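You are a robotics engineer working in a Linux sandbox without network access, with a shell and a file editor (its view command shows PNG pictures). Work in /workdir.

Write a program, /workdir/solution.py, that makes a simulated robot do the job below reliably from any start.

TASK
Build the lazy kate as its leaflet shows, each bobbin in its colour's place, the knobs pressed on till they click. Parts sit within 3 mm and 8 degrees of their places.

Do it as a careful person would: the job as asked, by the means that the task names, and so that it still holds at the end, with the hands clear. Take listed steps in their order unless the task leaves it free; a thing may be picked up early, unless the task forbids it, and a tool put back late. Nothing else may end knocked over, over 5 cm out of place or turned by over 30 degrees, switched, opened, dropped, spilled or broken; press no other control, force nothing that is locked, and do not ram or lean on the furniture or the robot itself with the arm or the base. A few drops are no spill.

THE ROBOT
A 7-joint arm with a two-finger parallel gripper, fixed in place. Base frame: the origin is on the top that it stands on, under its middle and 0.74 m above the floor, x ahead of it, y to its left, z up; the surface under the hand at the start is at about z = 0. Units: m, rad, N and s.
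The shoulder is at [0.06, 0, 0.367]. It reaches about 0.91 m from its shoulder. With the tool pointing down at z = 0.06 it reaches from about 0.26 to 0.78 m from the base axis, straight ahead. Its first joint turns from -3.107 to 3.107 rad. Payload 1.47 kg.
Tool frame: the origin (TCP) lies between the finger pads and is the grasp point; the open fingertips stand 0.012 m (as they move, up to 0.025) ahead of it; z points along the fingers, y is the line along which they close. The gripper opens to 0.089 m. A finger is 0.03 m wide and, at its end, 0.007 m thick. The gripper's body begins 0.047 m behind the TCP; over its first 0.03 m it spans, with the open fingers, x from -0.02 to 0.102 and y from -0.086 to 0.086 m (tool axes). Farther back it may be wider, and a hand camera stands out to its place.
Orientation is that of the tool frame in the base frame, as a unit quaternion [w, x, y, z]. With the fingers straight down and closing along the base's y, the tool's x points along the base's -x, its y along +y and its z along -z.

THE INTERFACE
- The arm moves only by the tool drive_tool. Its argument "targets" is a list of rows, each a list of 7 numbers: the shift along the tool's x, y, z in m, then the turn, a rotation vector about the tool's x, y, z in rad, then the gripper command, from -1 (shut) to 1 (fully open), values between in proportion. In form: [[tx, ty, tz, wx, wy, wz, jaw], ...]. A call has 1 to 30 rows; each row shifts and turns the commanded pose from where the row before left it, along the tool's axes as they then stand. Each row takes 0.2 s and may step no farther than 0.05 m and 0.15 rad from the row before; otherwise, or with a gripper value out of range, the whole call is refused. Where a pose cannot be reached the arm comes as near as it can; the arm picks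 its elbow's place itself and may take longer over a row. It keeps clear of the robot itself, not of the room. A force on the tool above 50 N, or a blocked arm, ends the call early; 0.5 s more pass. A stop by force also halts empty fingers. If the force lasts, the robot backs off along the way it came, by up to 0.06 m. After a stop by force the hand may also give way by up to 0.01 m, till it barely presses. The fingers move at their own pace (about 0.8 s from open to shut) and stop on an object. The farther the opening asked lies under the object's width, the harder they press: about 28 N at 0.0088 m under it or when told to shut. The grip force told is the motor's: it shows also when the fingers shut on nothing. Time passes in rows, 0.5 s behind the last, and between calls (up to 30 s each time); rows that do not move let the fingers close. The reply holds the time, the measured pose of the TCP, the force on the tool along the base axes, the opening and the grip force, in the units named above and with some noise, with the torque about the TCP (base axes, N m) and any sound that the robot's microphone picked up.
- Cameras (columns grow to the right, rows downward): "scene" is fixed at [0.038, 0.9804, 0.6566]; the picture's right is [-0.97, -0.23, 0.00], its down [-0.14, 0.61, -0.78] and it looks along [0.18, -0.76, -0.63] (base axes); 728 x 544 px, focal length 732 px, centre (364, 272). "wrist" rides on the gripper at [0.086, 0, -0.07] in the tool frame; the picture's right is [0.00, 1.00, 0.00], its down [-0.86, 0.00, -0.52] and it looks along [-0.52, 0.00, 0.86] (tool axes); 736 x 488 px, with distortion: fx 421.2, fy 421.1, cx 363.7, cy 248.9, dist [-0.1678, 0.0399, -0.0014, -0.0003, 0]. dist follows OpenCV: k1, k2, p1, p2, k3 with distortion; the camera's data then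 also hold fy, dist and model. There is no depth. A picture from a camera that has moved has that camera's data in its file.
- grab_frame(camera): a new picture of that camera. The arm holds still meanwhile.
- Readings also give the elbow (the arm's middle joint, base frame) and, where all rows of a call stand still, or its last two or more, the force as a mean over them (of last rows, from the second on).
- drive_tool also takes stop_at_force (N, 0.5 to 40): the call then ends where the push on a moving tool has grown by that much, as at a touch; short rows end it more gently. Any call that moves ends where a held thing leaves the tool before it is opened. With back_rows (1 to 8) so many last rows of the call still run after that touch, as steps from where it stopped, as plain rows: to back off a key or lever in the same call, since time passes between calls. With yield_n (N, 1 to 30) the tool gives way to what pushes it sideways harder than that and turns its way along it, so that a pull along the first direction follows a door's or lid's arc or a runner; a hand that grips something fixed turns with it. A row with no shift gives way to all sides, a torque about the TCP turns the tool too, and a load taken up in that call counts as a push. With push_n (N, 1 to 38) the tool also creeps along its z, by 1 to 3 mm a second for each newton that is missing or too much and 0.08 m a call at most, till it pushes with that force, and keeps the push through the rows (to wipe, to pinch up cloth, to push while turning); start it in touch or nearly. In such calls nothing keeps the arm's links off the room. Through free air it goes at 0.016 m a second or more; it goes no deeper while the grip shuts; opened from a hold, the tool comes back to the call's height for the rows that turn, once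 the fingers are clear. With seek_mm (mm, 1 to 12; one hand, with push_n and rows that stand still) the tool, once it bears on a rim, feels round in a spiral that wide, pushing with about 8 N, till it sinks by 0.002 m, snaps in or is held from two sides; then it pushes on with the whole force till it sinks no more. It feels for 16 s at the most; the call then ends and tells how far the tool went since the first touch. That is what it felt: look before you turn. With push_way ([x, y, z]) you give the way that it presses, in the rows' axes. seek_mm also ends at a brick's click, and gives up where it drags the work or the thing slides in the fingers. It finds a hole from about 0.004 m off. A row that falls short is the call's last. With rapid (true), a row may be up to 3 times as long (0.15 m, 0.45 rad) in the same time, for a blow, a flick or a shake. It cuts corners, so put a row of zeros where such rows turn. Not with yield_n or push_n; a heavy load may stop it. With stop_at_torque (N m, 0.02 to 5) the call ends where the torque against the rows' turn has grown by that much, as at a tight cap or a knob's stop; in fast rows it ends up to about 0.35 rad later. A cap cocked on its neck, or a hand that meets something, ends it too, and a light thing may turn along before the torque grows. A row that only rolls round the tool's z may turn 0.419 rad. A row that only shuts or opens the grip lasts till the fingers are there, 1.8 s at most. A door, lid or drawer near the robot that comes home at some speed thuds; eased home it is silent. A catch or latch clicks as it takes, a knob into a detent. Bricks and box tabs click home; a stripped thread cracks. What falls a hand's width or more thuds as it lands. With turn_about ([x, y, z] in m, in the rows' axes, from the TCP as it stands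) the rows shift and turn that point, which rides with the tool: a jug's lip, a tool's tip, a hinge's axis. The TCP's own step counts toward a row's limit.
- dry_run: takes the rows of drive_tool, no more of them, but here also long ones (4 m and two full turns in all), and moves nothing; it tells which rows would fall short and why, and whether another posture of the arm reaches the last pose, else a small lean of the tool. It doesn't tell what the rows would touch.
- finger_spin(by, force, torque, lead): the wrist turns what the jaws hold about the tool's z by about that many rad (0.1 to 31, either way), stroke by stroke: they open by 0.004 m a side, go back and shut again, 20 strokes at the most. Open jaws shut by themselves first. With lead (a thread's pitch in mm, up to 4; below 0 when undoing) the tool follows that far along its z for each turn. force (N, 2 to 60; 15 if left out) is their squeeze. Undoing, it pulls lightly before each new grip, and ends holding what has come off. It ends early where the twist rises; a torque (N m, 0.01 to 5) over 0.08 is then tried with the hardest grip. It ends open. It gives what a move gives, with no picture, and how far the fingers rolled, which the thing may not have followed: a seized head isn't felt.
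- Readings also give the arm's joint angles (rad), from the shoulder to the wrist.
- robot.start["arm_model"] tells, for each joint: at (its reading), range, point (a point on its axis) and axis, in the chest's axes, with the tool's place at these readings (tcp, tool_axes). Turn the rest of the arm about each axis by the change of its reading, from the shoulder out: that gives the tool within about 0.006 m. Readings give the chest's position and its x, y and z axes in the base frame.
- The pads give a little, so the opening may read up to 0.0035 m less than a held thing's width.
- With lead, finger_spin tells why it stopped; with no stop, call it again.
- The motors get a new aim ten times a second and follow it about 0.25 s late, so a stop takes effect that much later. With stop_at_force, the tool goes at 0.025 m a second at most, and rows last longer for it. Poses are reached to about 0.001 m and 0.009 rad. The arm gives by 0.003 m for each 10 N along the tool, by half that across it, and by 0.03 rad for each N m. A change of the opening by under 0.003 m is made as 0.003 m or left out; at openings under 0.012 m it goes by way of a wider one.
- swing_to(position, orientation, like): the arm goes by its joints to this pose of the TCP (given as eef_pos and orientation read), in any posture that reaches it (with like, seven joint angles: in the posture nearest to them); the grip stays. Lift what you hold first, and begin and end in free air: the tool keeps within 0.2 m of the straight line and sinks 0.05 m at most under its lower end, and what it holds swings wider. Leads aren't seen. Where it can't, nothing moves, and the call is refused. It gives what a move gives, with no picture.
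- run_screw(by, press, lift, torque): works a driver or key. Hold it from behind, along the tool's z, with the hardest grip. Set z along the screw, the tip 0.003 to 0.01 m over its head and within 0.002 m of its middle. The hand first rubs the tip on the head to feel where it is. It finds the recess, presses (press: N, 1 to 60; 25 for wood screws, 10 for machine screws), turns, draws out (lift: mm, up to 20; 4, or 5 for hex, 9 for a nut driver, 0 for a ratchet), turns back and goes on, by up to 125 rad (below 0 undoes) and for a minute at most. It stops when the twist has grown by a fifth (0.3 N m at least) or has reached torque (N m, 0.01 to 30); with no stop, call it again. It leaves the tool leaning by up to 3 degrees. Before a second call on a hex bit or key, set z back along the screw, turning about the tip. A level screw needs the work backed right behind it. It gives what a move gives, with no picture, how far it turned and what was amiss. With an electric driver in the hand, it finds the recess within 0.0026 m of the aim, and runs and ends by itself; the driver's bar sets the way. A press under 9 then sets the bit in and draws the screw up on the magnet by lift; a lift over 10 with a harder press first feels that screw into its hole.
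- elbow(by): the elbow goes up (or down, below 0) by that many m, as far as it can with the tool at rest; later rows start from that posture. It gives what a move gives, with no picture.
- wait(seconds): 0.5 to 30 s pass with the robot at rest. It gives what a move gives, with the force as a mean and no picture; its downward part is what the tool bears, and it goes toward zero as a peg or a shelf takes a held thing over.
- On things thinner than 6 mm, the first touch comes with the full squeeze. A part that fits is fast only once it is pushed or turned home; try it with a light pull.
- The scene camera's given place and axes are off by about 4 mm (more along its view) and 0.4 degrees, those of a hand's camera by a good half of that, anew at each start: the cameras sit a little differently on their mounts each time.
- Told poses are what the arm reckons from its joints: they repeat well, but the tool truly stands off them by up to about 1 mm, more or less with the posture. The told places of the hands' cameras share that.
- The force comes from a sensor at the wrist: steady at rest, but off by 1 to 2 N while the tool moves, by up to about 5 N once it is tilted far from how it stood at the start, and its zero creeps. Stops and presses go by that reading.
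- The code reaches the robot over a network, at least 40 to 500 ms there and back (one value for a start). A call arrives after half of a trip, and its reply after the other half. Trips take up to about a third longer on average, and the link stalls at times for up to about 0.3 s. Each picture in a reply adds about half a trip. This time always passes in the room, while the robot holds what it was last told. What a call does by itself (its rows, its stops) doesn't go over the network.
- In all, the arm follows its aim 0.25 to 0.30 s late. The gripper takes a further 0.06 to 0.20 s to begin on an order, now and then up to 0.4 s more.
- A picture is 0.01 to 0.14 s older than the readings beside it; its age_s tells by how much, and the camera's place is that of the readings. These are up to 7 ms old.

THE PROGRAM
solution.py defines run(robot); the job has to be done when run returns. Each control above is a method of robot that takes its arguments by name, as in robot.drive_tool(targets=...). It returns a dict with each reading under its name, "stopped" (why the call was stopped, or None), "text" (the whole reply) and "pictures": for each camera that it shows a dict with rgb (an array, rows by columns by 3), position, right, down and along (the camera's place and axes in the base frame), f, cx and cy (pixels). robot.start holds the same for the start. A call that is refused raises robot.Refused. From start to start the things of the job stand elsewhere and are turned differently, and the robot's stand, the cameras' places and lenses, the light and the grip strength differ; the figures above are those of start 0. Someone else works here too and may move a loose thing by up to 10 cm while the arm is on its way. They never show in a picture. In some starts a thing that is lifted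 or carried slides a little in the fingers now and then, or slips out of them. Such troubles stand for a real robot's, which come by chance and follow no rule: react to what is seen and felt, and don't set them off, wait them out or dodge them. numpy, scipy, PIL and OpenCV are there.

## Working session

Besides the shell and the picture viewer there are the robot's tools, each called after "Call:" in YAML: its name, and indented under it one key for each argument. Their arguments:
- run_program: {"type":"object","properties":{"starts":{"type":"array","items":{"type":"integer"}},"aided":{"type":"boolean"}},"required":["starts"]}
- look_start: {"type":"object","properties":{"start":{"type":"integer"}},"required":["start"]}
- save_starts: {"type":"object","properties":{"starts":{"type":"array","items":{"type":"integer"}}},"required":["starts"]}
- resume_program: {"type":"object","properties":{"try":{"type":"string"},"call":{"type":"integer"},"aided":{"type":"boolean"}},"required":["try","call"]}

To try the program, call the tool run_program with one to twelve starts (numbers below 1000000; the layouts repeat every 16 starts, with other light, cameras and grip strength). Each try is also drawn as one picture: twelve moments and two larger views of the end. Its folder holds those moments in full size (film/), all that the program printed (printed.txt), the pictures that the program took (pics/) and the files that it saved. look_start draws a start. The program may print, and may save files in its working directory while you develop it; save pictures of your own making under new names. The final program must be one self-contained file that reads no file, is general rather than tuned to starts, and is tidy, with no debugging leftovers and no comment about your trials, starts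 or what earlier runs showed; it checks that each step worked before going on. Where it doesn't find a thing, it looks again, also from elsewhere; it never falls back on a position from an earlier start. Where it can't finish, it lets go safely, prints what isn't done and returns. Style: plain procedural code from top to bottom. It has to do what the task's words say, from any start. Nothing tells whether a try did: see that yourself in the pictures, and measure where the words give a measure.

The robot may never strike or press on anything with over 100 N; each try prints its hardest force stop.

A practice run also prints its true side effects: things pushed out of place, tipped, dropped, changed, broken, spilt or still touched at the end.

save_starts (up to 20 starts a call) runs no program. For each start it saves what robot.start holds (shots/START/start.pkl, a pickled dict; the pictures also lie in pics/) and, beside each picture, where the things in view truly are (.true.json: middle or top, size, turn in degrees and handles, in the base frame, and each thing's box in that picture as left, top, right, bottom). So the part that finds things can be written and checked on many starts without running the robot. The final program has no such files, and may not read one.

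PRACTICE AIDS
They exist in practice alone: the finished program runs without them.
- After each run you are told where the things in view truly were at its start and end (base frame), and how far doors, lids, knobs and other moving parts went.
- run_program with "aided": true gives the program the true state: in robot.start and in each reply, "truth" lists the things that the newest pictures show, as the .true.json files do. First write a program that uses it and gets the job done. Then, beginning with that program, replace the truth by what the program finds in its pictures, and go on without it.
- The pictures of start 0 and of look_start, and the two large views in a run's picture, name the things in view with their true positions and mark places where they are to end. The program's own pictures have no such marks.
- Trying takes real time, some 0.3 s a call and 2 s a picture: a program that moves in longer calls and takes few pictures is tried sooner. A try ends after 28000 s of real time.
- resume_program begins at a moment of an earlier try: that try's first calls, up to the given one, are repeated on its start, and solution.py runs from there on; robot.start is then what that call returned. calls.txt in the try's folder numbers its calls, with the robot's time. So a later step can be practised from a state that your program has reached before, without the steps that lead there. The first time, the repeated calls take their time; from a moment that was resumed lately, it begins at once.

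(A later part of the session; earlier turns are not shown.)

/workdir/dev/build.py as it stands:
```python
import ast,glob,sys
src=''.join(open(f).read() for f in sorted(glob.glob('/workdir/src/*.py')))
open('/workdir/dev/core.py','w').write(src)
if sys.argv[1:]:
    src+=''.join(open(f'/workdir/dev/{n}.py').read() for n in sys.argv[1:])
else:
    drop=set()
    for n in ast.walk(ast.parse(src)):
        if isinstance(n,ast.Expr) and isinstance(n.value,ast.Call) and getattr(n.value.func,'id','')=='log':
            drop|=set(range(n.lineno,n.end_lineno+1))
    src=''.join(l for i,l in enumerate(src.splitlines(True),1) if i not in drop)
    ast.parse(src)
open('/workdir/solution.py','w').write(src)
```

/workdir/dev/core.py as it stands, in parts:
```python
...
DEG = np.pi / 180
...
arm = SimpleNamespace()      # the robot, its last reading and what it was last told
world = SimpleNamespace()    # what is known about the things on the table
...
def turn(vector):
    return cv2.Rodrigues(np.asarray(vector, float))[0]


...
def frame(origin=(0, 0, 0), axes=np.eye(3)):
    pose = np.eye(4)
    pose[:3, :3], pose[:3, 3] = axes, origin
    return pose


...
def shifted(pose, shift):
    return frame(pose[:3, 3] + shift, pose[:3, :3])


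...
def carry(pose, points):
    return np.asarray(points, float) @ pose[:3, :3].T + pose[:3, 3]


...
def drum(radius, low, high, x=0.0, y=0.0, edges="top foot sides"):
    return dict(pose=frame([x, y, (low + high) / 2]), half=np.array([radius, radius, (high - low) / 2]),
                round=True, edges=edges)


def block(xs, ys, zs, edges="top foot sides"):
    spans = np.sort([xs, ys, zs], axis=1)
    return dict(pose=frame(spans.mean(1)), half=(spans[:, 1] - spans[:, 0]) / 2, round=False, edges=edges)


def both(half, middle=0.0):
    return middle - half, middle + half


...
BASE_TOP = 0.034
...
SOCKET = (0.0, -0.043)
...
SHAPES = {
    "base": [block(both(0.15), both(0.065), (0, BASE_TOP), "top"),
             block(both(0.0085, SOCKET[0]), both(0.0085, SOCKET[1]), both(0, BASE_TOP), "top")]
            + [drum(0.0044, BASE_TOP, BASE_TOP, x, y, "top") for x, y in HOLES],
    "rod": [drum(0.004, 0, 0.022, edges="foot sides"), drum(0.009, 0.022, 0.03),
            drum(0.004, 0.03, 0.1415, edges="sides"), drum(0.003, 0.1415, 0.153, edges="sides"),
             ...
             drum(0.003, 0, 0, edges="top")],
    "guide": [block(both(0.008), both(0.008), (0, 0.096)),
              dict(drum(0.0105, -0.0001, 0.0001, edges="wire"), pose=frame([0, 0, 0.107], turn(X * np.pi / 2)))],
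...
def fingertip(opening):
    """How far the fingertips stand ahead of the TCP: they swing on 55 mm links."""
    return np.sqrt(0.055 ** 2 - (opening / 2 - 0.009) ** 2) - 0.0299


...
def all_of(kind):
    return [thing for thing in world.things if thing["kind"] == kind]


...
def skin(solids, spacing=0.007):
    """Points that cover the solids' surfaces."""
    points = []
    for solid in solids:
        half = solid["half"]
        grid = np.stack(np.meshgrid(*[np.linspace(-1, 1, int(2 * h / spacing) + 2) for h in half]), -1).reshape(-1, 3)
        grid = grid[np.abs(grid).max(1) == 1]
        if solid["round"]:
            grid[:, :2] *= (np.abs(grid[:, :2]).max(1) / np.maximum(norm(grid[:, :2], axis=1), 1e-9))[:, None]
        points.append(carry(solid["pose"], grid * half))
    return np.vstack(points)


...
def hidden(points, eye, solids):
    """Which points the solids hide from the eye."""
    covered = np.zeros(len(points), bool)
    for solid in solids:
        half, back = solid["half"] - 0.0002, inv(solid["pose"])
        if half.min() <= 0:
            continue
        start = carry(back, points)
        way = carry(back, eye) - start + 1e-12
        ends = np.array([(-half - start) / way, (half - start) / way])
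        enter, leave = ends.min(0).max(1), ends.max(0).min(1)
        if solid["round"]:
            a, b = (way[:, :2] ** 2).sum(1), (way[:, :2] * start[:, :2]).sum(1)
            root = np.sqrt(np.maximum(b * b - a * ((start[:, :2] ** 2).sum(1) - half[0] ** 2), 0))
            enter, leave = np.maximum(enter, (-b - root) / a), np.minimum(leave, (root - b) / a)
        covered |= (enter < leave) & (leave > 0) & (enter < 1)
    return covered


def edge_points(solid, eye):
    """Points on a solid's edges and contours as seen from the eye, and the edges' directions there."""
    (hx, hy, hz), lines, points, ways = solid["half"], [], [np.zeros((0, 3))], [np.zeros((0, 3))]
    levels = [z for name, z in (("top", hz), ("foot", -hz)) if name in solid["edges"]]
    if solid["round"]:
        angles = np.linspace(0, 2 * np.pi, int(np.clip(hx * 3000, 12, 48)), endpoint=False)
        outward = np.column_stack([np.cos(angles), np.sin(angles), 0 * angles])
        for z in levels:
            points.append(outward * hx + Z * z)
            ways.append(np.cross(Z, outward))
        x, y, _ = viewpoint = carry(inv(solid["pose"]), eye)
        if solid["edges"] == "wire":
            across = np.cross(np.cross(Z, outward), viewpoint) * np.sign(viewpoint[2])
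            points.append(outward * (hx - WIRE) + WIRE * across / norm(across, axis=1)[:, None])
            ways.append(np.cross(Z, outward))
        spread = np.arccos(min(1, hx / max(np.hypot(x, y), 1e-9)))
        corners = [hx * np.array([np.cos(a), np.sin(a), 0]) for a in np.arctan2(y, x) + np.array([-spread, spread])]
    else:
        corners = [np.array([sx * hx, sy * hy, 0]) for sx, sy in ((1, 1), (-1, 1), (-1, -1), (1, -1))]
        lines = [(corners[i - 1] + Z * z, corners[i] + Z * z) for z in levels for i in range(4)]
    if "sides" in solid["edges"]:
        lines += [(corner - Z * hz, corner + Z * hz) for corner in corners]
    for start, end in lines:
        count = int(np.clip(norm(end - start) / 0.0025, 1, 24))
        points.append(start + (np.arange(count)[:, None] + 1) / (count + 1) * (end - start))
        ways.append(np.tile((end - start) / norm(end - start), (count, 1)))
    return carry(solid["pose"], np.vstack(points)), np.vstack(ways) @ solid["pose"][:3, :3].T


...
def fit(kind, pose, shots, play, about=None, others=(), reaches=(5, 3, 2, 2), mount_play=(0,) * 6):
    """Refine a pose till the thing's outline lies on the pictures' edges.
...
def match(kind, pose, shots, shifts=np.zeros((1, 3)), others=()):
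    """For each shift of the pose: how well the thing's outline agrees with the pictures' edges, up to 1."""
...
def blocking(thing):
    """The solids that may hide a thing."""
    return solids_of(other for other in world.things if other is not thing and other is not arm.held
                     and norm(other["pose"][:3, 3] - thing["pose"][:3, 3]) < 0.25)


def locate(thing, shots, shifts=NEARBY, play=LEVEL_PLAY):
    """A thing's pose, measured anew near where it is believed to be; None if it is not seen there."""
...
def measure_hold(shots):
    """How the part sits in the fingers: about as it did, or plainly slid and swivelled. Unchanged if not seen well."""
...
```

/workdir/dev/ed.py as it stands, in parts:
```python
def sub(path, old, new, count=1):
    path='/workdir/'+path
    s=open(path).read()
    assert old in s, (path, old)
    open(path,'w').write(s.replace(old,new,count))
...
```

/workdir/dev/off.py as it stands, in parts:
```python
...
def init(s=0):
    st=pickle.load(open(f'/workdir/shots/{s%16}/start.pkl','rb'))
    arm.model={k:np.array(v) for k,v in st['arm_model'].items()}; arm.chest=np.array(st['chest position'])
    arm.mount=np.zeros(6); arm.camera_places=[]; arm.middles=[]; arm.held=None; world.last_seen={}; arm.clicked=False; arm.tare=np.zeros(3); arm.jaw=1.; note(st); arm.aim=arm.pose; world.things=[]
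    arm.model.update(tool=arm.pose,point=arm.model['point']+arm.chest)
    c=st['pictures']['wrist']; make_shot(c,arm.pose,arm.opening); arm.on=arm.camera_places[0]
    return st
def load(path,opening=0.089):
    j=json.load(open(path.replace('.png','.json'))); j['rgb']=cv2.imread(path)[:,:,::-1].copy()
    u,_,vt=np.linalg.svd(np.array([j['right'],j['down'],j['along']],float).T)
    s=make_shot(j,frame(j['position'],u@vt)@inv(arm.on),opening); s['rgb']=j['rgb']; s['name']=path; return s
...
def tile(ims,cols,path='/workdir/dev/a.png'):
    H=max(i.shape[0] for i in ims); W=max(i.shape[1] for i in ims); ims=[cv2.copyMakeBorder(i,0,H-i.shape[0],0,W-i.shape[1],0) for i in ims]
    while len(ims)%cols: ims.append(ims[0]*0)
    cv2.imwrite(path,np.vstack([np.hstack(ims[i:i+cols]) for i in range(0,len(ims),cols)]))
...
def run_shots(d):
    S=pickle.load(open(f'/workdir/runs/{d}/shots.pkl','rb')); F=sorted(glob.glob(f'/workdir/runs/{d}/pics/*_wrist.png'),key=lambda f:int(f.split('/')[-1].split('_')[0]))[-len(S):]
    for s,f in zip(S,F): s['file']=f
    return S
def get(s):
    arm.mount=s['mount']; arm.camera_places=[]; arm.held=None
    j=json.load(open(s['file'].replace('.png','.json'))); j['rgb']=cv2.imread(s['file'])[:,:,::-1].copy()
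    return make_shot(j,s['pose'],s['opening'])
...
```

```bash
cd /workdir && python3 - <<'E'
import sys; sys.path.insert(0,'dev')
from ed import *
A='src/a_model.py'
sub(A,'''                round=True, edges=edges)''','''                round=True, edges=edges, rounding=0)''')
sub(A,'''def block(xs, ys, zs, edges="top foot sides"):
    spans = np.sort([xs, ys, zs], axis=1)
    return dict(pose=frame(spans.mean(1)), half=(spans[:, 1] - spans[:, 0]) / 2, round=False, edges=edges)''',
'''def block(xs, ys, zs, edges="top foot sides", rounding=0.0):
    spans = np.sort([xs, ys, zs], axis=1)
    return dict(pose=frame(spans.mean(1)), half=(spans[:, 1] - spans[:, 0]) / 2, round=False, edges=edges,
                rounding=rounding)''')
sub(A,'''block(both(0.008), both(0.008), (0, 0.096)),''','''block(both(0.008), both(0.008), (0, 0.096), rounding=0.002),''')
sub(A,'''solid["half"] - 0.0002, inv''','''solid["half"] - 0.0002 - 0.3 * solid["rounding"], inv''')
sub(A,'''def edge_points(solid, eye):''','''def rounded_off(points, way, viewpoint, radius):
    """Where points on a block's edge are seen if that is rounded: on its contour, or else on its crest."""
    crest, across = np.sign(points[0]) * (way == 0) / np.sqrt(2), np.cross(way, viewpoint - points[0])
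    across *= np.sign(across @ crest) / norm(across)
    return points + radius * ((across if across @ crest > np.sqrt(0.5) else crest) - np.sqrt(2) * crest)


def edge_points(solid, eye):''')
sub(A,'''    if solid["round"]:
        angles = np.linspace(0, 2 * np.pi, int''','''    x, y, _ = viewpoint = carry(inv(solid["pose"]), eye)
    if solid["round"]:
        angles = np.linspace(0, 2 * np.pi, int''')
sub(A,'''        x, y, _ = viewpoint = carry(inv(solid["pose"]), eye)
        if solid["edges"] == "wire"''','''        if solid["edges"] == "wire"''')
sub(A,'''        count = int(np.clip(norm(end - start) / 0.0025, 1, 24))
        points.append(start + (np.arange(count)[:, None] + 1) / (count + 1) * (end - start))
        ways.append(np.tile((end - start) / norm(end - start), (count, 1)))
''','''        count, way = int(np.clip(norm(end - start) / 0.0025, 1, 24)), (end - start) / norm(end - start)
        line = start + (np.arange(count)[:, None] + 1) / (count + 1) * (end - start)
        points.append(rounded_off(line, way, viewpoint, solid["rounding"]) if solid["rounding"] else line)
        ways.append(np.tile(way, (count, 1)))
''')
E
python3 dev/build.py; cat > dev/g6.py <<'E'
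from off import *
import re
init(0); sets=pickle.load(open('/tmp/guides.pkl','rb'))
for e in sets:
    S=run_shots(e['run']); L=open(f"/workdir/runs/{e['run']}/log.txt").read().split("STEP ('guide', 0)")[-1 if e['n']<50 else 1]
    pr=[(int(m[0]),m[1]=='True',np.array(eval(m[2]))/1000) for m in re.findall(r'\[(\d+) \d+s\] probe (\w+) (\[.*\])',L)][:1 if e['n']>50 else 4]
    e['pr']=[(ok or off[2]<-.0056,off,[x for x in S if x['call']>call][0]['hold']) for call,ok,off in pr]
def trial(w,b,H,R,C,verbose=False):
    SHAPES['guide'][:]=[block(both(w),both(w),(0,H),rounding=b),dict(drum(R,-.0001,.0001,edges='wire'),pose=frame([0,0,C],turn(X*np.pi/2)))]
    IN=[];MISS=[];SH=[];SC=[];LS=[]
    for e in sets:
        arm.mount=e['mount']; world.things=e['before_things']; g=all_of('guide')[0]; old=[t for t in e['things'] if t['kind']=='guide'][0]['pose']
        new=locate(g,[e['before']]); LS.append(match('guide',new,[e['before']],others=blocking(g))[0])
        prior=e['prior']@inv(old)@new; prior[1,3]=e['prior'][1,3]
        arm.held=dict(kind='guide'); arm.hold=prior; arm.opening=.016
        h=measure_hold(e['sides']); arm.held=None; SH.append((h-prior)[:3,3]*1000)
        SC.append(match('guide',h,[dict(s,told=inv(s['tool'])@s['told']) for s in e['sides']])[0])
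        base=[t for t in e['things'] if t['kind']=='base'][0]['pose']; tool=e['sides'][0]['tool']; row=[]
        for k,(ok,off,was) in enumerate(e['pr']):
            v=(off+tool[:3,:3]@(h-was)[:3,3])@base[:3,:3]*1000; v0=off@base[:3,:3]*1000
            (IN if ok else MISS).append(np.r_[v,v0[0],k]); row.append(f"{'IN' if ok else 'x'}({v[0]:.1f}/{v0[0]:.1f},{v[1]:.1f},{v[2]:.1f})")
        if verbose: print(e['run'][4:],np.round(SH[-1],1),round(SC[-1],2),' '.join(row))
    IN=np.array(IN);MISS=np.array(MISS);SH=np.array(SH); F=IN[IN[:,4]<2]
    print(f"w{w*1e3:.1f} b{b*1e3:.1f} H{H*1e3:.1f} R{R*1e3:.2f} C{C*1e3:.1f} | score {np.mean(SC):.3f} loc {np.mean(LS):.3f} min {np.min(LS):.2f} | shift x {SH[:,0].mean():.2f}+-{SH[:,0].std():.2f} | IN y {F[:,1].mean():.2f}+-{F[:,1].std():.2f} x {F[:,0].std():.2f}/{F[:,3].std():.2f} | miss y {MISS[:,1].mean():.2f}+-{MISS[:,1].std():.2f} z {MISS[:,2].mean():.2f}+-{MISS[:,2].std():.2f}")
import core; core.log=lambda *a:None
if __name__=='__main__':
  for p in [(8,0,96,10.5,107),(8,1,96,10.4,107),(8,1.5,96,10.4,107),(8,2,96,10.4,107),(8,2,96.5,10.4,107),(8,2,97,10.4,107),(8,2.7,97,10.35,107),(8,2,96,10.4,106),(8,2,97,10.4,108),(7.8,1.5,96,10.4,107)]: trial(*np.array(p)/1000)
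E
cd dev && time python3 g6.py
```

```text
w8.0 b0.0 H96.0 R10.50 C107.0 | score 0.790 loc 0.795 min 0.45 | shift x -1.16+-0.97 | IN y -0.09+-0.60 x 0.39/0.34 | miss y 0.29+-0.62 z -1.38+-0.94
w8.0 b1.0 H96.0 R10.40 C107.0 | score 0.797 loc 0.808 min 0.46 | shift x -0.78+-0.96 | IN y 0.37+-0.75 x 0.42/0.34 | miss y 0.70+-0.72 z -1.11+-0.62
w8.0 b1.5 H96.0 R10.40 C107.0 | score 0.800 loc 0.809 min 0.45 | shift x -0.67+-0.96 | IN y 0.45+-0.83 x 0.43/0.34 | miss y 0.75+-0.84 z -1.16+-0.72
w8.0 b2.0 H96.0 R10.40 C107.0 | score 0.800 loc 0.813 min 0.46 | shift x -0.53+-1.09 | IN y 0.53+-0.84 x 0.43/0.34 | miss y 0.92+-0.78 z -1.15+-0.70
w8.0 b2.0 H96.5 R10.40 C107.0 | score 0.799 loc 0.807 min 0.43 | shift x -0.48+-0.93 | IN y 0.72+-0.72 x 0.43/0.34 | miss y 1.00+-0.81 z -1.14+-0.65
w8.0 b2.0 H97.0 R10.40 C107.0 | score 0.789 loc 0.801 min 0.45 | shift x -0.73+-1.11 | IN y 0.39+-1.07 x 0.44/0.34 | miss y 0.85+-0.56 z -1.32+-0.79
w8.0 b2.7 H97.0 R10.35 C107.0 | score 0.794 loc 0.812 min 0.47 | shift x -0.26+-0.96 | IN y 0.99+-0.72 x 0.41/0.34 | miss y 1.17+-0.64 z -1.06+-0.55
w8.0 b2.0 H96.0 R10.40 C106.0 | score 0.783 loc 0.810 min 0.51 | shift x -0.06+-0.99 | IN y 0.56+-1.01 x 0.43/0.34 | miss y 0.86+-0.84 z -0.96+-0.66
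w8.0 b2.0 H97.0 R10.40 C108.0 | score 0.803 loc 0.808 min 0.43 | shift x -1.05+-0.95 | IN y 0.55+-0.75 x 0.40/0.34 | miss y 1.01+-0.58 z -1.29+-0.75
w7.8 b1.5 H96.0 R10.40 C107.0 | score 0.802 loc 0.810 min 0.44 | shift x -0.32+-0.89 | IN y 0.81+-0.53 x 0.49/0.34 | miss y 1.13+-0.66 z -0.97+-0.66
real	2m14.020s
user	2m13.265s
sys	0m0.583s
```

```bash
cd /workdir && cat > dev/g7.py <<'E'
from g6 import *
import g6
_m=measure_hold
def variant(bf,zlock):
    def m(shots):
        h=_m(shots)
        if zlock: h=shifted(h,h[:3,2]*(h[:3,2]@(arm.hold-h)[:3,3]))
        SHAPES['foot']=[block(both(.008),both(.008),(0,.03),'foot sides',rounding=bf)]
        views=[dict(s,told=inv(s['tool'])@s['told'],load=[]) for s in shots]
        return fit('foot',h,views,(0,.0005,0,0,.05,0),frame([0,0,fingertip(.016)-.012]),reaches=(4,3,2,2))
    g6.measure_hold=m
for b,bf,zl,v in ((1,1,0,0),(1,1,1,0),(2,2,0,0),(2,2,1,0),(1.5,1.5,1,1)):
    variant(bf/1000,zl); print('foot',bf,zl,end=' '); trial(.008,b/1000,.096,.0104,.107,v)
E
cd dev && time python3 g7.py
```

```text
foot 1 0 w8.0 b1.0 H96.0 R10.40 C107.0 | score 0.786 loc 0.808 min 0.46 | shift x -0.98+-1.16 | IN y 0.17+-1.07 x 0.45/0.34 | miss y 0.39+-0.84 z -1.09+-0.61
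foot 1 1 w8.0 b1.0 H96.0 R10.40 C107.0 | score 0.788 loc 0.808 min 0.46 | shift x -0.88+-1.07 | IN y 0.11+-1.07 x 0.43/0.34 | miss y 0.69+-0.88 z -0.82+-0.58
foot 2 0 w8.0 b2.0 H96.0 R10.40 C107.0 | score 0.799 loc 0.813 min 0.46 | shift x -0.42+-1.06 | IN y 0.65+-0.97 x 0.43/0.34 | miss y 1.01+-0.75 z -1.15+-0.70
foot 2 1 w8.0 b2.0 H96.0 R10.40 C107.0 | score 0.786 loc 0.813 min 0.46 | shift x -0.38+-0.99 | IN y 0.60+-0.92 x 0.44/0.34 | miss y 1.02+-0.74 z -0.83+-0.58
foot 1.5 1 start64 [ 0.8  0.3 -0. ] 0.84 x(-0.1/-0.4,0.7,-0.3) x(0.9/0.6,-0.2,-1.1) x(0.8/0.4,0.9,-0.2) IN(0.2/-0.1,-0.9,-8.0)
start66 [-0.5  0.7  0. ] 0.88 IN(0.5/-0.2,0.8,-8.8)
start57 [0.5 0.  0.1] 0.86 IN(-0.1/0.0,0.3,-17.5)
start61 [-2.2  0.   0. ] 0.89 x(-0.6/-0.6,0.2,-1.9) IN(-0.8/-0.7,1.2,-7.5)
start69 [-2.2  0.2  0.4] 0.85 IN(0.2/-0.0,0.3,-9.4)
start70 [-0.8 -0.5  0.1] 0.87 x(-1.1/-0.7,0.7,-0.7) IN(-0.3/0.1,-0.7,-7.2)
start71 [ 0.5  0.7 -0.1] 0.48 x(-0.7/-1.3,0.4,-1.5) IN(0.1/-0.6,1.2,-8.2)
start76 [-1.2 -0.7 -0.7] 0.72 x(-1.0/-0.4,1.6,-0.7) x(0.0/0.7,0.8,-0.7) x(-0.7/-0.1,2.2,-0.7) x(-0.5/0.1,2.2,-0.7)
start83 [-0.3 -0.8 -0. ] 0.87 IN(-0.9/-0.2,0.7,-7.8)
start109 [ 0.6  0.5 -0. ] 0.84 IN(-0.0/-0.6,0.6,-7.7)
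start84 [-3.1  0.3 -0.1] 0.73 x(-0.2/-0.5,-1.6,-0.5) IN(0.8/0.6,-2.5,-7.6)
start85 [ 0.2  0.2 -0. ] 0.9 x(1.0/0.8,1.1,-1.2) IN(0.2/0.0,0.3,-8.0)
start87 [-0.5  0.1  0.1] 0.48 IN(0.5/0.4,0.7,-7.9)
start88 [-0.4 -0.4  0. ] 0.63 IN(-0.1/0.2,0.0,-8.4)
start90 [-0.9 -0.3  0.2] 0.87 IN(-0.1/0.1,-0.3,-8.6)
start91 [-0.2 -0.6  0. ] 0.59 x(-1.0/-0.4,1.1,-0.4) x(-0.3/0.2,0.9,-1.4) x(-0.4/0.2,0.8,-1.5) IN(-0.8/-0.2,-0.4,-7.8)
start93 [-1.9  0.2  0. ] 0.9 x(-0.2/-0.4,1.1,-0.1) x(-0.3/-0.4,0.5,-1.3) x(0.4/0.2,1.2,-0.9) x(-0.0/-0.2,0.3,-1.9)
start94 [-0.7  0.   0. ] 0.9 IN(0.1/0.1,1.2,-6.9)
start95 [ 0.8  0.  -0.2] 0.9 x(-0.2/-0.2,0.6,-0.2) x(-0.2/-0.2,1.2,0.1) IN(0.3/0.3,0.4,-8.3)
start201 [-0.5 -0.5 -0.1] 0.86 x(-1.0/-0.5,1.8,0.0)
start204 [-0.8  0.2 -0.4] 0.66 x(0.7/0.5,0.4,-1.7) x(-0.3/-0.5,1.9,-0.5) x(0.4/0.2,0.4,-1.3) x(-0.4/-0.6,0.9,-0.6)
start206 [-0.3  0.  -0. ] 0.76 x(-0.3/-0.4,2.5,-0.2) IN(-0.1/-0.1,1.7,-5.1)
w8.0 b1.5 H96.0 R10.40 C107.0 | score 0.785 loc 0.809 min 0.45 | shift x -0.60+-1.02 | IN y 0.36+-0.98 x 0.44/0.34 | miss y 0.90+-0.82 z -0.83+-0.58
real	1m8.171s
user	1m7.622s
sys	0m0.632s
```

```bash
cd /workdir && cat > dev/g8.py <<'E'
from off import *
for d in ('028_start204','024_start76'):
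    S=run_shots(d); print(d)
    for s in S:
        if s['held']=='guide':
            T={t['name']:t for t in s['truth']}; g=T.get('yarn guide'); b=T.get('kate base')
            base=[t for t in s['things'] if t['kind']=='base'][0]['pose']; p=s['pose']@s['hold']
            if g and b: print(s['call'],'true-est centre',np.round((np.array(g['centre'])-carry(p,Z*.058))@base[:3,:3]*1000,1),'tilt',g['tilt'],'yaw',g['yaw']-b['yaw'],'ftz',g['foot_top_z'],'| est foot',np.round((p[:3,3]-carry(base,[*SOCKET,BASE_TOP]))@base[:3,:3]*1000,1),'lean',np.round(p[:3,2]@base[:3,:2]/DEG,1),'base err',np.round((np.array(b['centre'])-base[:3,3])@base[:3,:2]*1000,1))
E
cd dev && python3 g8.py
```

```text
028_start204
346 true-est centre [-0.7 -2.   0.6] tilt 0 yaw 0.0 ftz [0.06, 0.176] | est foot [-49.5 -22.   25.4] lean [-0.1  0.2] base err [ 0.7 -1.7]
348 true-est centre [-0.3 -1.4  0.7] tilt 0 yaw 0.0 ftz [0.06, 0.176] | est foot [ 50.3 -22.2  25.3] lean [0.  0.2] base err [ 0.7 -1.7]
354 true-est centre [-1.2 -0.8  1.8] tilt 0 yaw 0.0 ftz [0.04, 0.156] | est foot [0.7 0.2 4.2] lean [-0.  -0.1] base err [ 0.5 -1.5]
359 true-est centre [-0.6 -0.4  1.4] tilt 0 yaw 0.0 ftz [0.039, 0.156] | est foot [0.1 0.8 3.6] lean [-0.1 -0.2] base err [ 0.5 -1.5]
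364 true-est centre [-0.9 -0.3  2.1] tilt 0 yaw 0.0 ftz [0.04, 0.156] | est foot [ 0.5 -0.2  3.9] lean [-0.1 -0.2] base err [ 0.5 -1.5]
368 true-est centre [-0.1  0.5  1.4] tilt 0 yaw 0.0 ftz [0.039, 0.155] | est foot [-0.4  0.   3.6] lean [-0.1 -0.2] base err [ 0.5 -1.5]
372 true-est centre [-0.6  0.1  1.8] tilt 0 yaw 0.0 ftz [0.061, 0.177] | est foot [-50.  -21.5  25.2] lean [-0.1 -0.1] base err [ 0.5 -1.5]
374 true-est centre [-0.2  0.6  1.9] tilt 0 yaw 0.0 ftz [0.061, 0.177] | est foot [ 49.9 -21.6  25.1] lean [-0.1 -0.1] base err [ 0.5 -1.5]
381 true-est centre [-1.   0.1  0.1] tilt 1 yaw 0.0 ftz [0.04, 0.156] | est foot [ 0.7 -0.2  5.9] lean [-0.1  0.3] base err [ 0.7 -1.6]
386 true-est centre [-0.7  0.   0.6] tilt 2 yaw 0.0 ftz [0.043, 0.16] | est foot [0.1 1.  8.4] lean [0.1 0.1] base err [ 0.7 -1.6]
391 true-est centre [-0.2 -1.   0.5] tilt 1 yaw 0.0 ftz [0.039, 0.155] | est foot [0.8 0.1 4.5] lean [0.  0.2] base err [ 0.7 -1.6]
396 true-est centre [-0.9 -1.1  1. ] tilt 1 yaw 0.0 ftz [0.039, 0.155] | est foot [0.5 0.2 4. ] lean [0. 0.] base err [ 0.7 -1.6]
401 true-est centre [-0.9 -1.8  0.9] tilt 1 yaw 0.0 ftz [0.039, 0.155] | est foot [-0.4 -0.2  4.1] lean [0.  0.1] base err [ 0.7 -1.6]
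406 true-est centre [-0.7 -1.5  0.5] tilt 1 yaw 0.0 ftz [0.038, 0.154] | est foot [ 0.5 -1.1  3.5] lean [ 0.  -0.2] base err [ 0.7 -1.6]
411 true-est centre [-0.8 -0.5  0.7] tilt 1 yaw 0.0 ftz [0.042, 0.158] | est foot [0.4 1.5 7.3] lean [-0.1  0.1] base err [ 0.7 -1.6]
416 true-est centre [-0.3 -0.7  0.8] tilt 2 yaw 0.0 ftz [0.042, 0.159] | est foot [0.9 0.8 8.2] lean [-0.   0.1] base err [ 0.7 -1.6]
421 true-est centre [ 0.1 -1.1  0.4] tilt 2 yaw 0.0 ftz [0.043, 0.159] | est foot [0.3 1.2 8.6] lean [0.2 0.2] base err [ 0.7 -1.6]
426 true-est centre [-0.4 -0.8  0.2] tilt 1 yaw 0.0 ftz [0.041, 0.157] | est foot [0.7 1.  6.8] lean [0.2 0. ] base err [ 0.7 -1.6]
430 true-est centre [-0.7 -1.2 -0.1] tilt 0 yaw 0.0 ftz [0.058, 0.174] | est foot [-50.9 -21.2  24.1] lean [ 0.  -0.3] base err [ 0.7 -1.6]
432 true-est centre [-0.2 -0.8  0.1] tilt 0 yaw 0.0 ftz [0.059, 0.175] | est foot [ 50.1 -21.2  24.9] lean [-0.  -0.2] base err [ 0.7 -1.6]
438 true-est centre [-0.8 -0.5 -0.1] tilt 0 yaw 0.0 ftz [0.038, 0.154] | est foot [0.5 0.5 4.1] lean [-0.1  0.2] base err [ 0.8 -1.5]
443 true-est centre [-0.9 -0.6  1. ] tilt 0 yaw 0.0 ftz [0.039, 0.155] | est foot [-0.3 -0.4  4. ] lean [-0.1  0.1] base err [ 0.8 -1.5]
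448 true-est centre [-0.5 -0.1  1.3] tilt 0 yaw 0.0 ftz [0.039, 0.155] | est foot [ 0.2 -0.6  3.7] lean [-0.1 -0.1] base err [ 0.8 -1.5]
453 true-est centre [-0.7 -0.4  1.1] tilt 0 yaw 0.0 ftz [0.039, 0.155] | est foot [-0.6  0.6  3.9] lean [-0.1 -0.1] base err [ 0.8 -1.5]
458 true-est centre [-0.1 -0.6  1. ] tilt 0 yaw 0.0 ftz [0.039, 0.155] | est foot [1.9 0.2 4. ] lean [-0.1 -0.2] base err [ 0.8 -1.5]
463 true-est centre [-0.2 -0.1  1.2] tilt 1 yaw 0.0 ftz [0.045, 0.161] | est foot [0.6 1.6 9.8] lean [ 0.2 -0.2] base err [ 0.8 -1.5]
468 true-est centre [-0.8 -0.   1.4] tilt 1 yaw 0.0 ftz [0.046, 0.162] | est foot [ 0.5  1.  10.6] lean [-0.1  0.2] base err [ 0.8 -1.5]
473 true-est centre [-0.2 -0.6 -0.4] tilt 1 yaw 0.0 ftz [0.043, 0.16] | est foot [0.9 1.6 9.4] lean [-0.2  0.3] base err [ 0.8 -1.5]
478 true-est centre [-0.1 -1.1 -0. ] tilt 1 yaw 0.0 ftz [0.038, 0.154] | est foot [0.6 0.2 4. ] lean [0.2 0.2] base err [ 0.8 -1.5]
483 true-est centre [-0.4 -1.2 -0.5] tilt 1 yaw 0.0 ftz [0.044, 0.161] | est foot [ 0.3  0.5 10.5] lean [-0.2 -0.1] base err [ 0.8 -1.5]
487 true-est centre [-0.6 -0.8  0.5] tilt 2 yaw 0.0 ftz [0.045, 0.162] | est foot [ 0.   1.4 10.5] lean [ 0.2 -0.3] base err [ 0.8 -1.5]
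492 true-est centre [-0.  -1.6 -0.2] tilt 2 yaw 0.0 ftz [0.042, 0.159] | est foot [0.6 1.9 8.2] lean [0. 0.] base err [ 0.8 -1.5]
024_start76
334 true-est centre [-0.3 -0.3  0.9] tilt 0 yaw 0.0 ftz [0.059, 0.176] | est foot [-50.  -21.6  25.1] lean [0.1 0.1] base err [-1.1  0.1]
336 true-est centre [-0.4 -0.3  0.8] tilt 0 yaw 0.0 ftz [0.06, 0.176] | est foot [ 50.5 -21.1  25.2] lean [0.1 0.1] base err [-1.1  0.1]
342 true-est centre [-0.3  1.9  2.4] tilt 0 yaw 0.0 ftz [0.04, 0.156] | est foot [0.6 0.1 3.6] lean [-0.  0.] base err [-0.5  0.1]
347 true-est centre [0.2 2.2 2.3] tilt 0 yaw 0.0 ftz [0.04, 0.156] | est foot [ 1.1 -0.2  3.7] lean [-0.   0.1] base err [-0.5  0.1]
352 true-est centre [-0.3  2.5  2.6] tilt 0 yaw 0.0 ftz [0.04, 0.156] | est foot [0.7 0.4 3.4] lean [-0.1  0.1] base err [-0.5  0.1]
357 true-est centre [0.7 2.3 3.1] tilt 0 yaw 0.0 ftz [0.04, 0.156] | est foot [0.8 0.5 2.9] lean [-0.2  0.3] base err [-0.5  0.1]
361 true-est centre [0.3 2.7 2.3] tilt 1 yaw 0.0 ftz [0.06, 0.177] | est foot [-50.4 -22.4  24.7] lean [ 0.3 -0.1] base err [-0.5  0.1]
363 true-est centre [0.5 1.9 2.1] tilt 1 yaw 0.0 ftz [0.061, 0.177] | est foot [ 49.9 -22.2  24.9] lean [ 0.3 -0.1] base err [-0.5  0.1]
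370 true-est centre [0.4 1.7 2.4] tilt 1 yaw 0.0 ftz [0.04, 0.156] | est foot [0.8 0.5 3.6] lean [0.2 0.1] base err [-0.4  0.2]
375 true-est centre [0.1 2.2 1.9] tilt 0 yaw 0.0 ftz [0.04, 0.156] | est foot [ 0.1 -1.1  4.1] lean [0.3 0.1] base err [-0.4  0.2]
```

```bash
cd /workdir; ls; wc -l src/*.py solution.py; cat src/f_handle.py
```

```text
dev
pics
runs
shots
solution.py
src
start0
   299 src/a_model.py
   281 src/b_motion.py
   181 src/c_vision.py
   198 src/d_find.py
   146 src/d_stray.py
   154 src/e_plan.py
   227 src/f_handle.py
   187 src/g_job.py
  1657 solution.py
  3330 total


# ---------------------------------------------------------------- handling

def centred(hold):
    """The hold with the part midway between the pads, wherever the parts held so far were seen to sit."""
    return shifted(hold, Y * (np.median(arm.middles or 0) - hold[1, 3]))


def measure_hold(shots):
    """How the part sits in the fingers: about as it did, or plainly slid and swivelled. Unchanged if not seen well."""
    kind, pads = arm.held["kind"], frame([0, 0, fingertip(arm.opening) - 0.012])
    views = [dict(shot, told=inv(shot["tool"]) @ shot["told"], load=[]) for shot in shots]
    holds, shifts = [arm.hold], level_grid(0.004, 0.0005) * [1, 0.5, 0]
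    for angles, play in (([0], (0.001, 0.0004, 0.0005, 0.004, 0.008, 0)),
                         (range(-20, 21), (0.002, 0.0004, 0.002, 0.004, 0.02, 0))):
        tries = [pads @ frame(axes=turn(Y * angle * DEG)) @ inv(pads) @ holds[-1] for angle in angles]
        scores = np.array([match(kind, hold, views, shifts) - 4 * norm(shifts, axis=1) - abs(angle) / 200
                           for hold, angle in zip(tries, angles)])
        row, column = np.unravel_index(scores.argmax(), scores.shape)
        holds.append(fit(kind, shifted(tries[row], shifts[column]), views, play, pads, reaches=(3, 2, 2)))
        shifts = level_grid(0.014, 0.001)[:, [0, 2, 1]]
    kept, slid = holds[1:]
    log("hold", *[f"{match(kind, hold, views)[0]:.2f} {np.round((hold - arm.hold)[:3, 3] * 1000, 1)} "
                  f"{turn_vector(hold[:3, :3] @ arm.hold[:3, :3].T)[1] / DEG:.1f}" for hold in (kept, slid)])
    scores = [GOOD_MATCH[kind], match(kind, kept, views)[0], match(kind, slid, views)[0] - 0.08]
    return holds[np.argmax(scores)]


def hover_over(tool, part):
    """The tool pose raised till the fingertips are clear above the part."""
    top = skin(solids_of([part]))[:, 2].max()
    return shifted(tool, Z * (top + 0.022 - carry(tool, hand_skin(WIDTH[part["kind"]]))[:, 2].min()))


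def lower(depth, pace, touch):
    """Go straight down by the depth. Tells whether that went without a touch."""
    return drive([shifted(arm.aim, -Z * depth)], pace, touch=touch)


def take(part, hold, gap):
    """Pick a part up with the given hold, after a last look at it, and lift the fingers clear of where it stood."""
    kind = part["kind"]
    order_jaws(WIDTH[kind] + 2 * gap)
    travel(hover_over(part["pose"] @ inv(hold), part))
    pose = locate(part, [snap()])
    if pose is None:
        world.barred.append(part["pose"] @ inv(hold))
        raise Trouble(f"a {kind} is not where it was")
    part["pose"], tool = pose, pose @ inv(hold)
    drive([hover_over(tool, part)])
    if not drive([tool], 0.005, touch=6) and norm(arm.pose[:3, 3] - tool[:3, 3]) > 0.002:
        world.barred.append(tool)
        raise Trouble(f"the hand met something on its way to a {kind}")
    settle(tool, Z * fingertip(WIDTH[kind]))
    arm.hold = centred(inv(arm.pose) @ pose)
    set_jaws(0)
    if abs(arm.opening - WIDTH[kind]) > 0.007:
        set_jaws(WIDTH[kind] + 2 * gap)
        raise Trouble(f"the fingers missed a {kind}")
    arm.held, arm.mishaps = part, 0
    part.pop("dropped", None)
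    drive([hover_over(arm.aim, part)], 0.01)


def let_go(pose):
    """Open the fingers a little, leaving the part in this pose, and lift them clear of it."""
    part, arm.held = arm.held, None
    top = dict(part, pose=arm.pose @ arm.hold)
    part["pose"] = pose
    set_jaws(WIDTH[part["kind"]] + 2 * RELEASE_GAP)
    drive([hover_over(arm.aim, top)], 0.015)


def set_down(spot):
    """Stand or lay the held part on a free spot."""
    _, pose = plan_placing(arm.held, arm.hold, spot)
    if pose is None:
        raise Trouble(f"a {arm.held['kind']} cannot be set down in this grip")
    travel(shifted(pose, Z * 0.035) @ inv(arm.hold))
    if lower(0.02, 0.005, 4):
        lower(0.03, 0.002, 2)
    let_go(pose)


def unload():
    """Lower whatever is in the fingers, as it is, onto the most open place, and leave it there."""
    part, place = arm.held, open_places(arm.held)[0]
    over = from_polar([azimuth_of(place), norm(place[:2] - SHOULDER), 0.2, *to_polar(arm.aim)[3:]])
    foot = carry(over, arm.hold[:3, 3])
    travel(shifted(over, (place - foot) * [1, 1, 0]))
    lower(0.19, 0.004, 3)
    if part:
        part["pose"], arm.held = standing(*place, yaw_of(arm.pose @ arm.hold)), None
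    set_jaws(arm.opening + 0.016)
    drive([shifted(arm.aim, Z * 0.12)], 0.015)


def touch_top(part, tool):
    """Bring the shut fingertips down on a part's top, where it is to be felt with the tool in this pose."""
    if tool is None:
        raise Trouble(f"the fingers cannot get at a {part['kind']}")
    order_jaws(0)
    travel(shifted(tool, Z * 0.02))
    if lower(0.035, 0.003, 3):
        raise Trouble(f"a {part['kind']} was not felt in its place")


def press(part, forces):
    """Press on a part's top, harder each time, till it clicks."""
    touch_top(part, plan_touch(part)[1])
    for force in forces:
        if not arm.clicked:
            lower(0.028, 0.001, force)
            log("pressed", force, arm.clicked, (carry(arm.pose, Z * fingertip(0)) - part["pose"][:3, 3]) * 1000, arm.reading["force"])
    drive([shifted(arm.aim, Z * 0.03)], 0.01)


def draw_out(part):
    """Slide a low part that cannot be gripped where it lies into the open, with the fingertips on its top."""
    if part["pose"][2, 2] * HEIGHT[part["kind"]] > 0.07:
        raise Trouble(f"the fingers cannot get at a {part['kind']}")
    _, tool, way = plan_drag(part)
    touch_top(part, tool)
    drive([shifted(arm.aim, way)], 0.003, push_n=5, push_way=(-Z @ tool[:3, :3]).tolist())
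    drive([shifted(arm.aim, Z * 0.05)], 0.01)
    part["pose"] = shifted(part["pose"], way)


# ---------------------------------------------------------------- putting parts in their places

RIM_GIVE = 0.0008     # how far a foot that misses seems to sink into the rim


def next_probe(misses):
    """The most promising offset from where the mate seems to be, given the offsets that missed it."""
    offsets = level_grid(0.006, 0.00025)
    belief = (1 + (norm(offsets, axis=1) / 0.0011) ** 2) ** -2
    for miss in misses:
        belief *= 1 - 0.9 * np.exp(-(norm(offsets - miss, axis=1) / 0.0008) ** 4)
    return offsets[cv2.GaussianBlur(belief.reshape(2 * [int(len(belief) ** 0.5)]), (0, 0), 1.5).argmax()]


def feel_in(entry, bite, tries):
    """Lower the held part's foot through the entry pose by the bite, trying round about where it meets the rim."""
    misses, above = [], 0.02
    for _ in range(tries):
        log("  aim", next_probe(misses) * 1000)
        settle(shifted(entry, next_probe(misses) + Z * above) @ inv(arm.hold), arm.hold[:3, 3])
        through = lower(above + bite, 0.002, 3)
        offset = (arm.pose @ arm.hold)[:3, 3] - entry[:3, 3]
        log("probe", through, offset * 1000)
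        if through or offset[2] < -0.7 * bite:
            return True
        misses.append(offset * [1, 1, 0])
        above = 0.004
        drive([shifted(arm.aim, Z * (above - min(offset[2], 0)))])
        if abs(offset[2] + RIM_GIVE) > 0.002:
            ray = arm.hold[:3, 3] - CAMERA_PLACE
            arm.hold = shifted(arm.hold, -ray * (offset[2] + RIM_GIVE) / min(arm.pose[2, :3] @ ray, -0.5 * norm(ray)))
            misses = []
        arm.hold = centred(measure_hold([snap()]))
    return False


def seat_of(step):
    kind, place = step
    return world.base["pose"] @ frame([*(SOCKET if kind == "guide" else HOLES[place]), SEAT_HEIGHT[kind]])


def beside(tool, shift):
    """The tool's pose shifted by as much of the shift as there is room for."""
    points, solids = load_skin(arm.opening), surroundings(arm.held)
    poses = [shifted(tool, shift * share) for share in (1, 0.7, 0.4)]
    return next((pose for pose in poses if strain(pose) < np.inf and is_free(pose, points, solids, 0.008)), tool)


def aim_at(step):
    """Bring the held part over its place and measure both. Gives its seat, its entry and how far short it stops."""
    kind, place = step
    _, pose = plan_placing(arm.held, arm.hold, seat_of(step), SHORT[kind])
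    if pose is None:
        raise Trouble(f"a {kind} cannot be brought to its place in this grip")
    spin = inv(seat_of(step)) @ pose
    short, spin = round(spin[2, 3], 4), frame(axes=spin[:3, :3])
    rise = (BASE_TOP if kind in HOLDERS else SEAT_HEIGHT["rod"] + HEIGHT["rod"]) - SEAT_HEIGHT[kind]
    tool, shots = shifted(pose, Z * (rise - short + 0.025)) @ inv(arm.hold), []
    for side in (-1, 1):
        travel(beside(tool, tool[:3, :3] @ [-0.025, side * 0.05, 0] * [1, 1, 0]))
        shots.append(snap())
    hold = measure_hold(shots)
    arm.middles.append(hold[1, 3])
    arm.hold = centred(hold)
    base = locate(world.base, shots, level_grid(0.004, 0.001), (0.002, 0.002, 0, 0, 0, 0.01))
    if base is None:
        follow(world.base)
    else:
        move_along(world.base, base)
    seat = seat_of(step) @ spin
    entry = shifted(seat, Z * rise)
    if kind not in HOLDERS:
        rod = locate(world.built["rod", place], shots, np.zeros((1, 3)), (0.0005, 0.0005, 0.0005, 0.02, 0.02, 0))
        if rod is not None:
            entry[:2, 3] = carry(rod, Z * HEIGHT["rod"])[:2]
    return seat, entry, short


def put(step):
    """Put the held part in its place. It is let go only when it is felt to have gone in."""
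    part, (kind, place) = arm.held, step
    for tries in (4, 10, 14):
        seat, entry, short = aim_at(step)
        travel(shifted(entry, Z * 0.024) @ inv(arm.hold))
        if feel_in(entry, min(entry[2, 3] - seat[2, 3] - (short or 0.003), 0.018), tries):
            rest = (arm.pose @ arm.hold)[2, 3] - seat[2, 3] - (short or -0.012)
            if rest > 0.001:
                lower(rest, 0.004, 7)
            above = (arm.pose @ arm.hold)[2, 3] - seat[2, 3]
            log("down", ((arm.pose @ arm.hold)[:3, 3] - seat[:3, 3]) * 1000)
            if above < short + 0.008:
                let_go(seat)
                world.built[step] = part
                if kind == "disc":
                    drive([hover_over(arm.aim, world.built["rod", place])], 0.015)
                return
        drive([shifted(entry, Z * 0.024) @ inv(arm.hold)], 0.01)
    raise Trouble(f"a {kind} did not go in")
```

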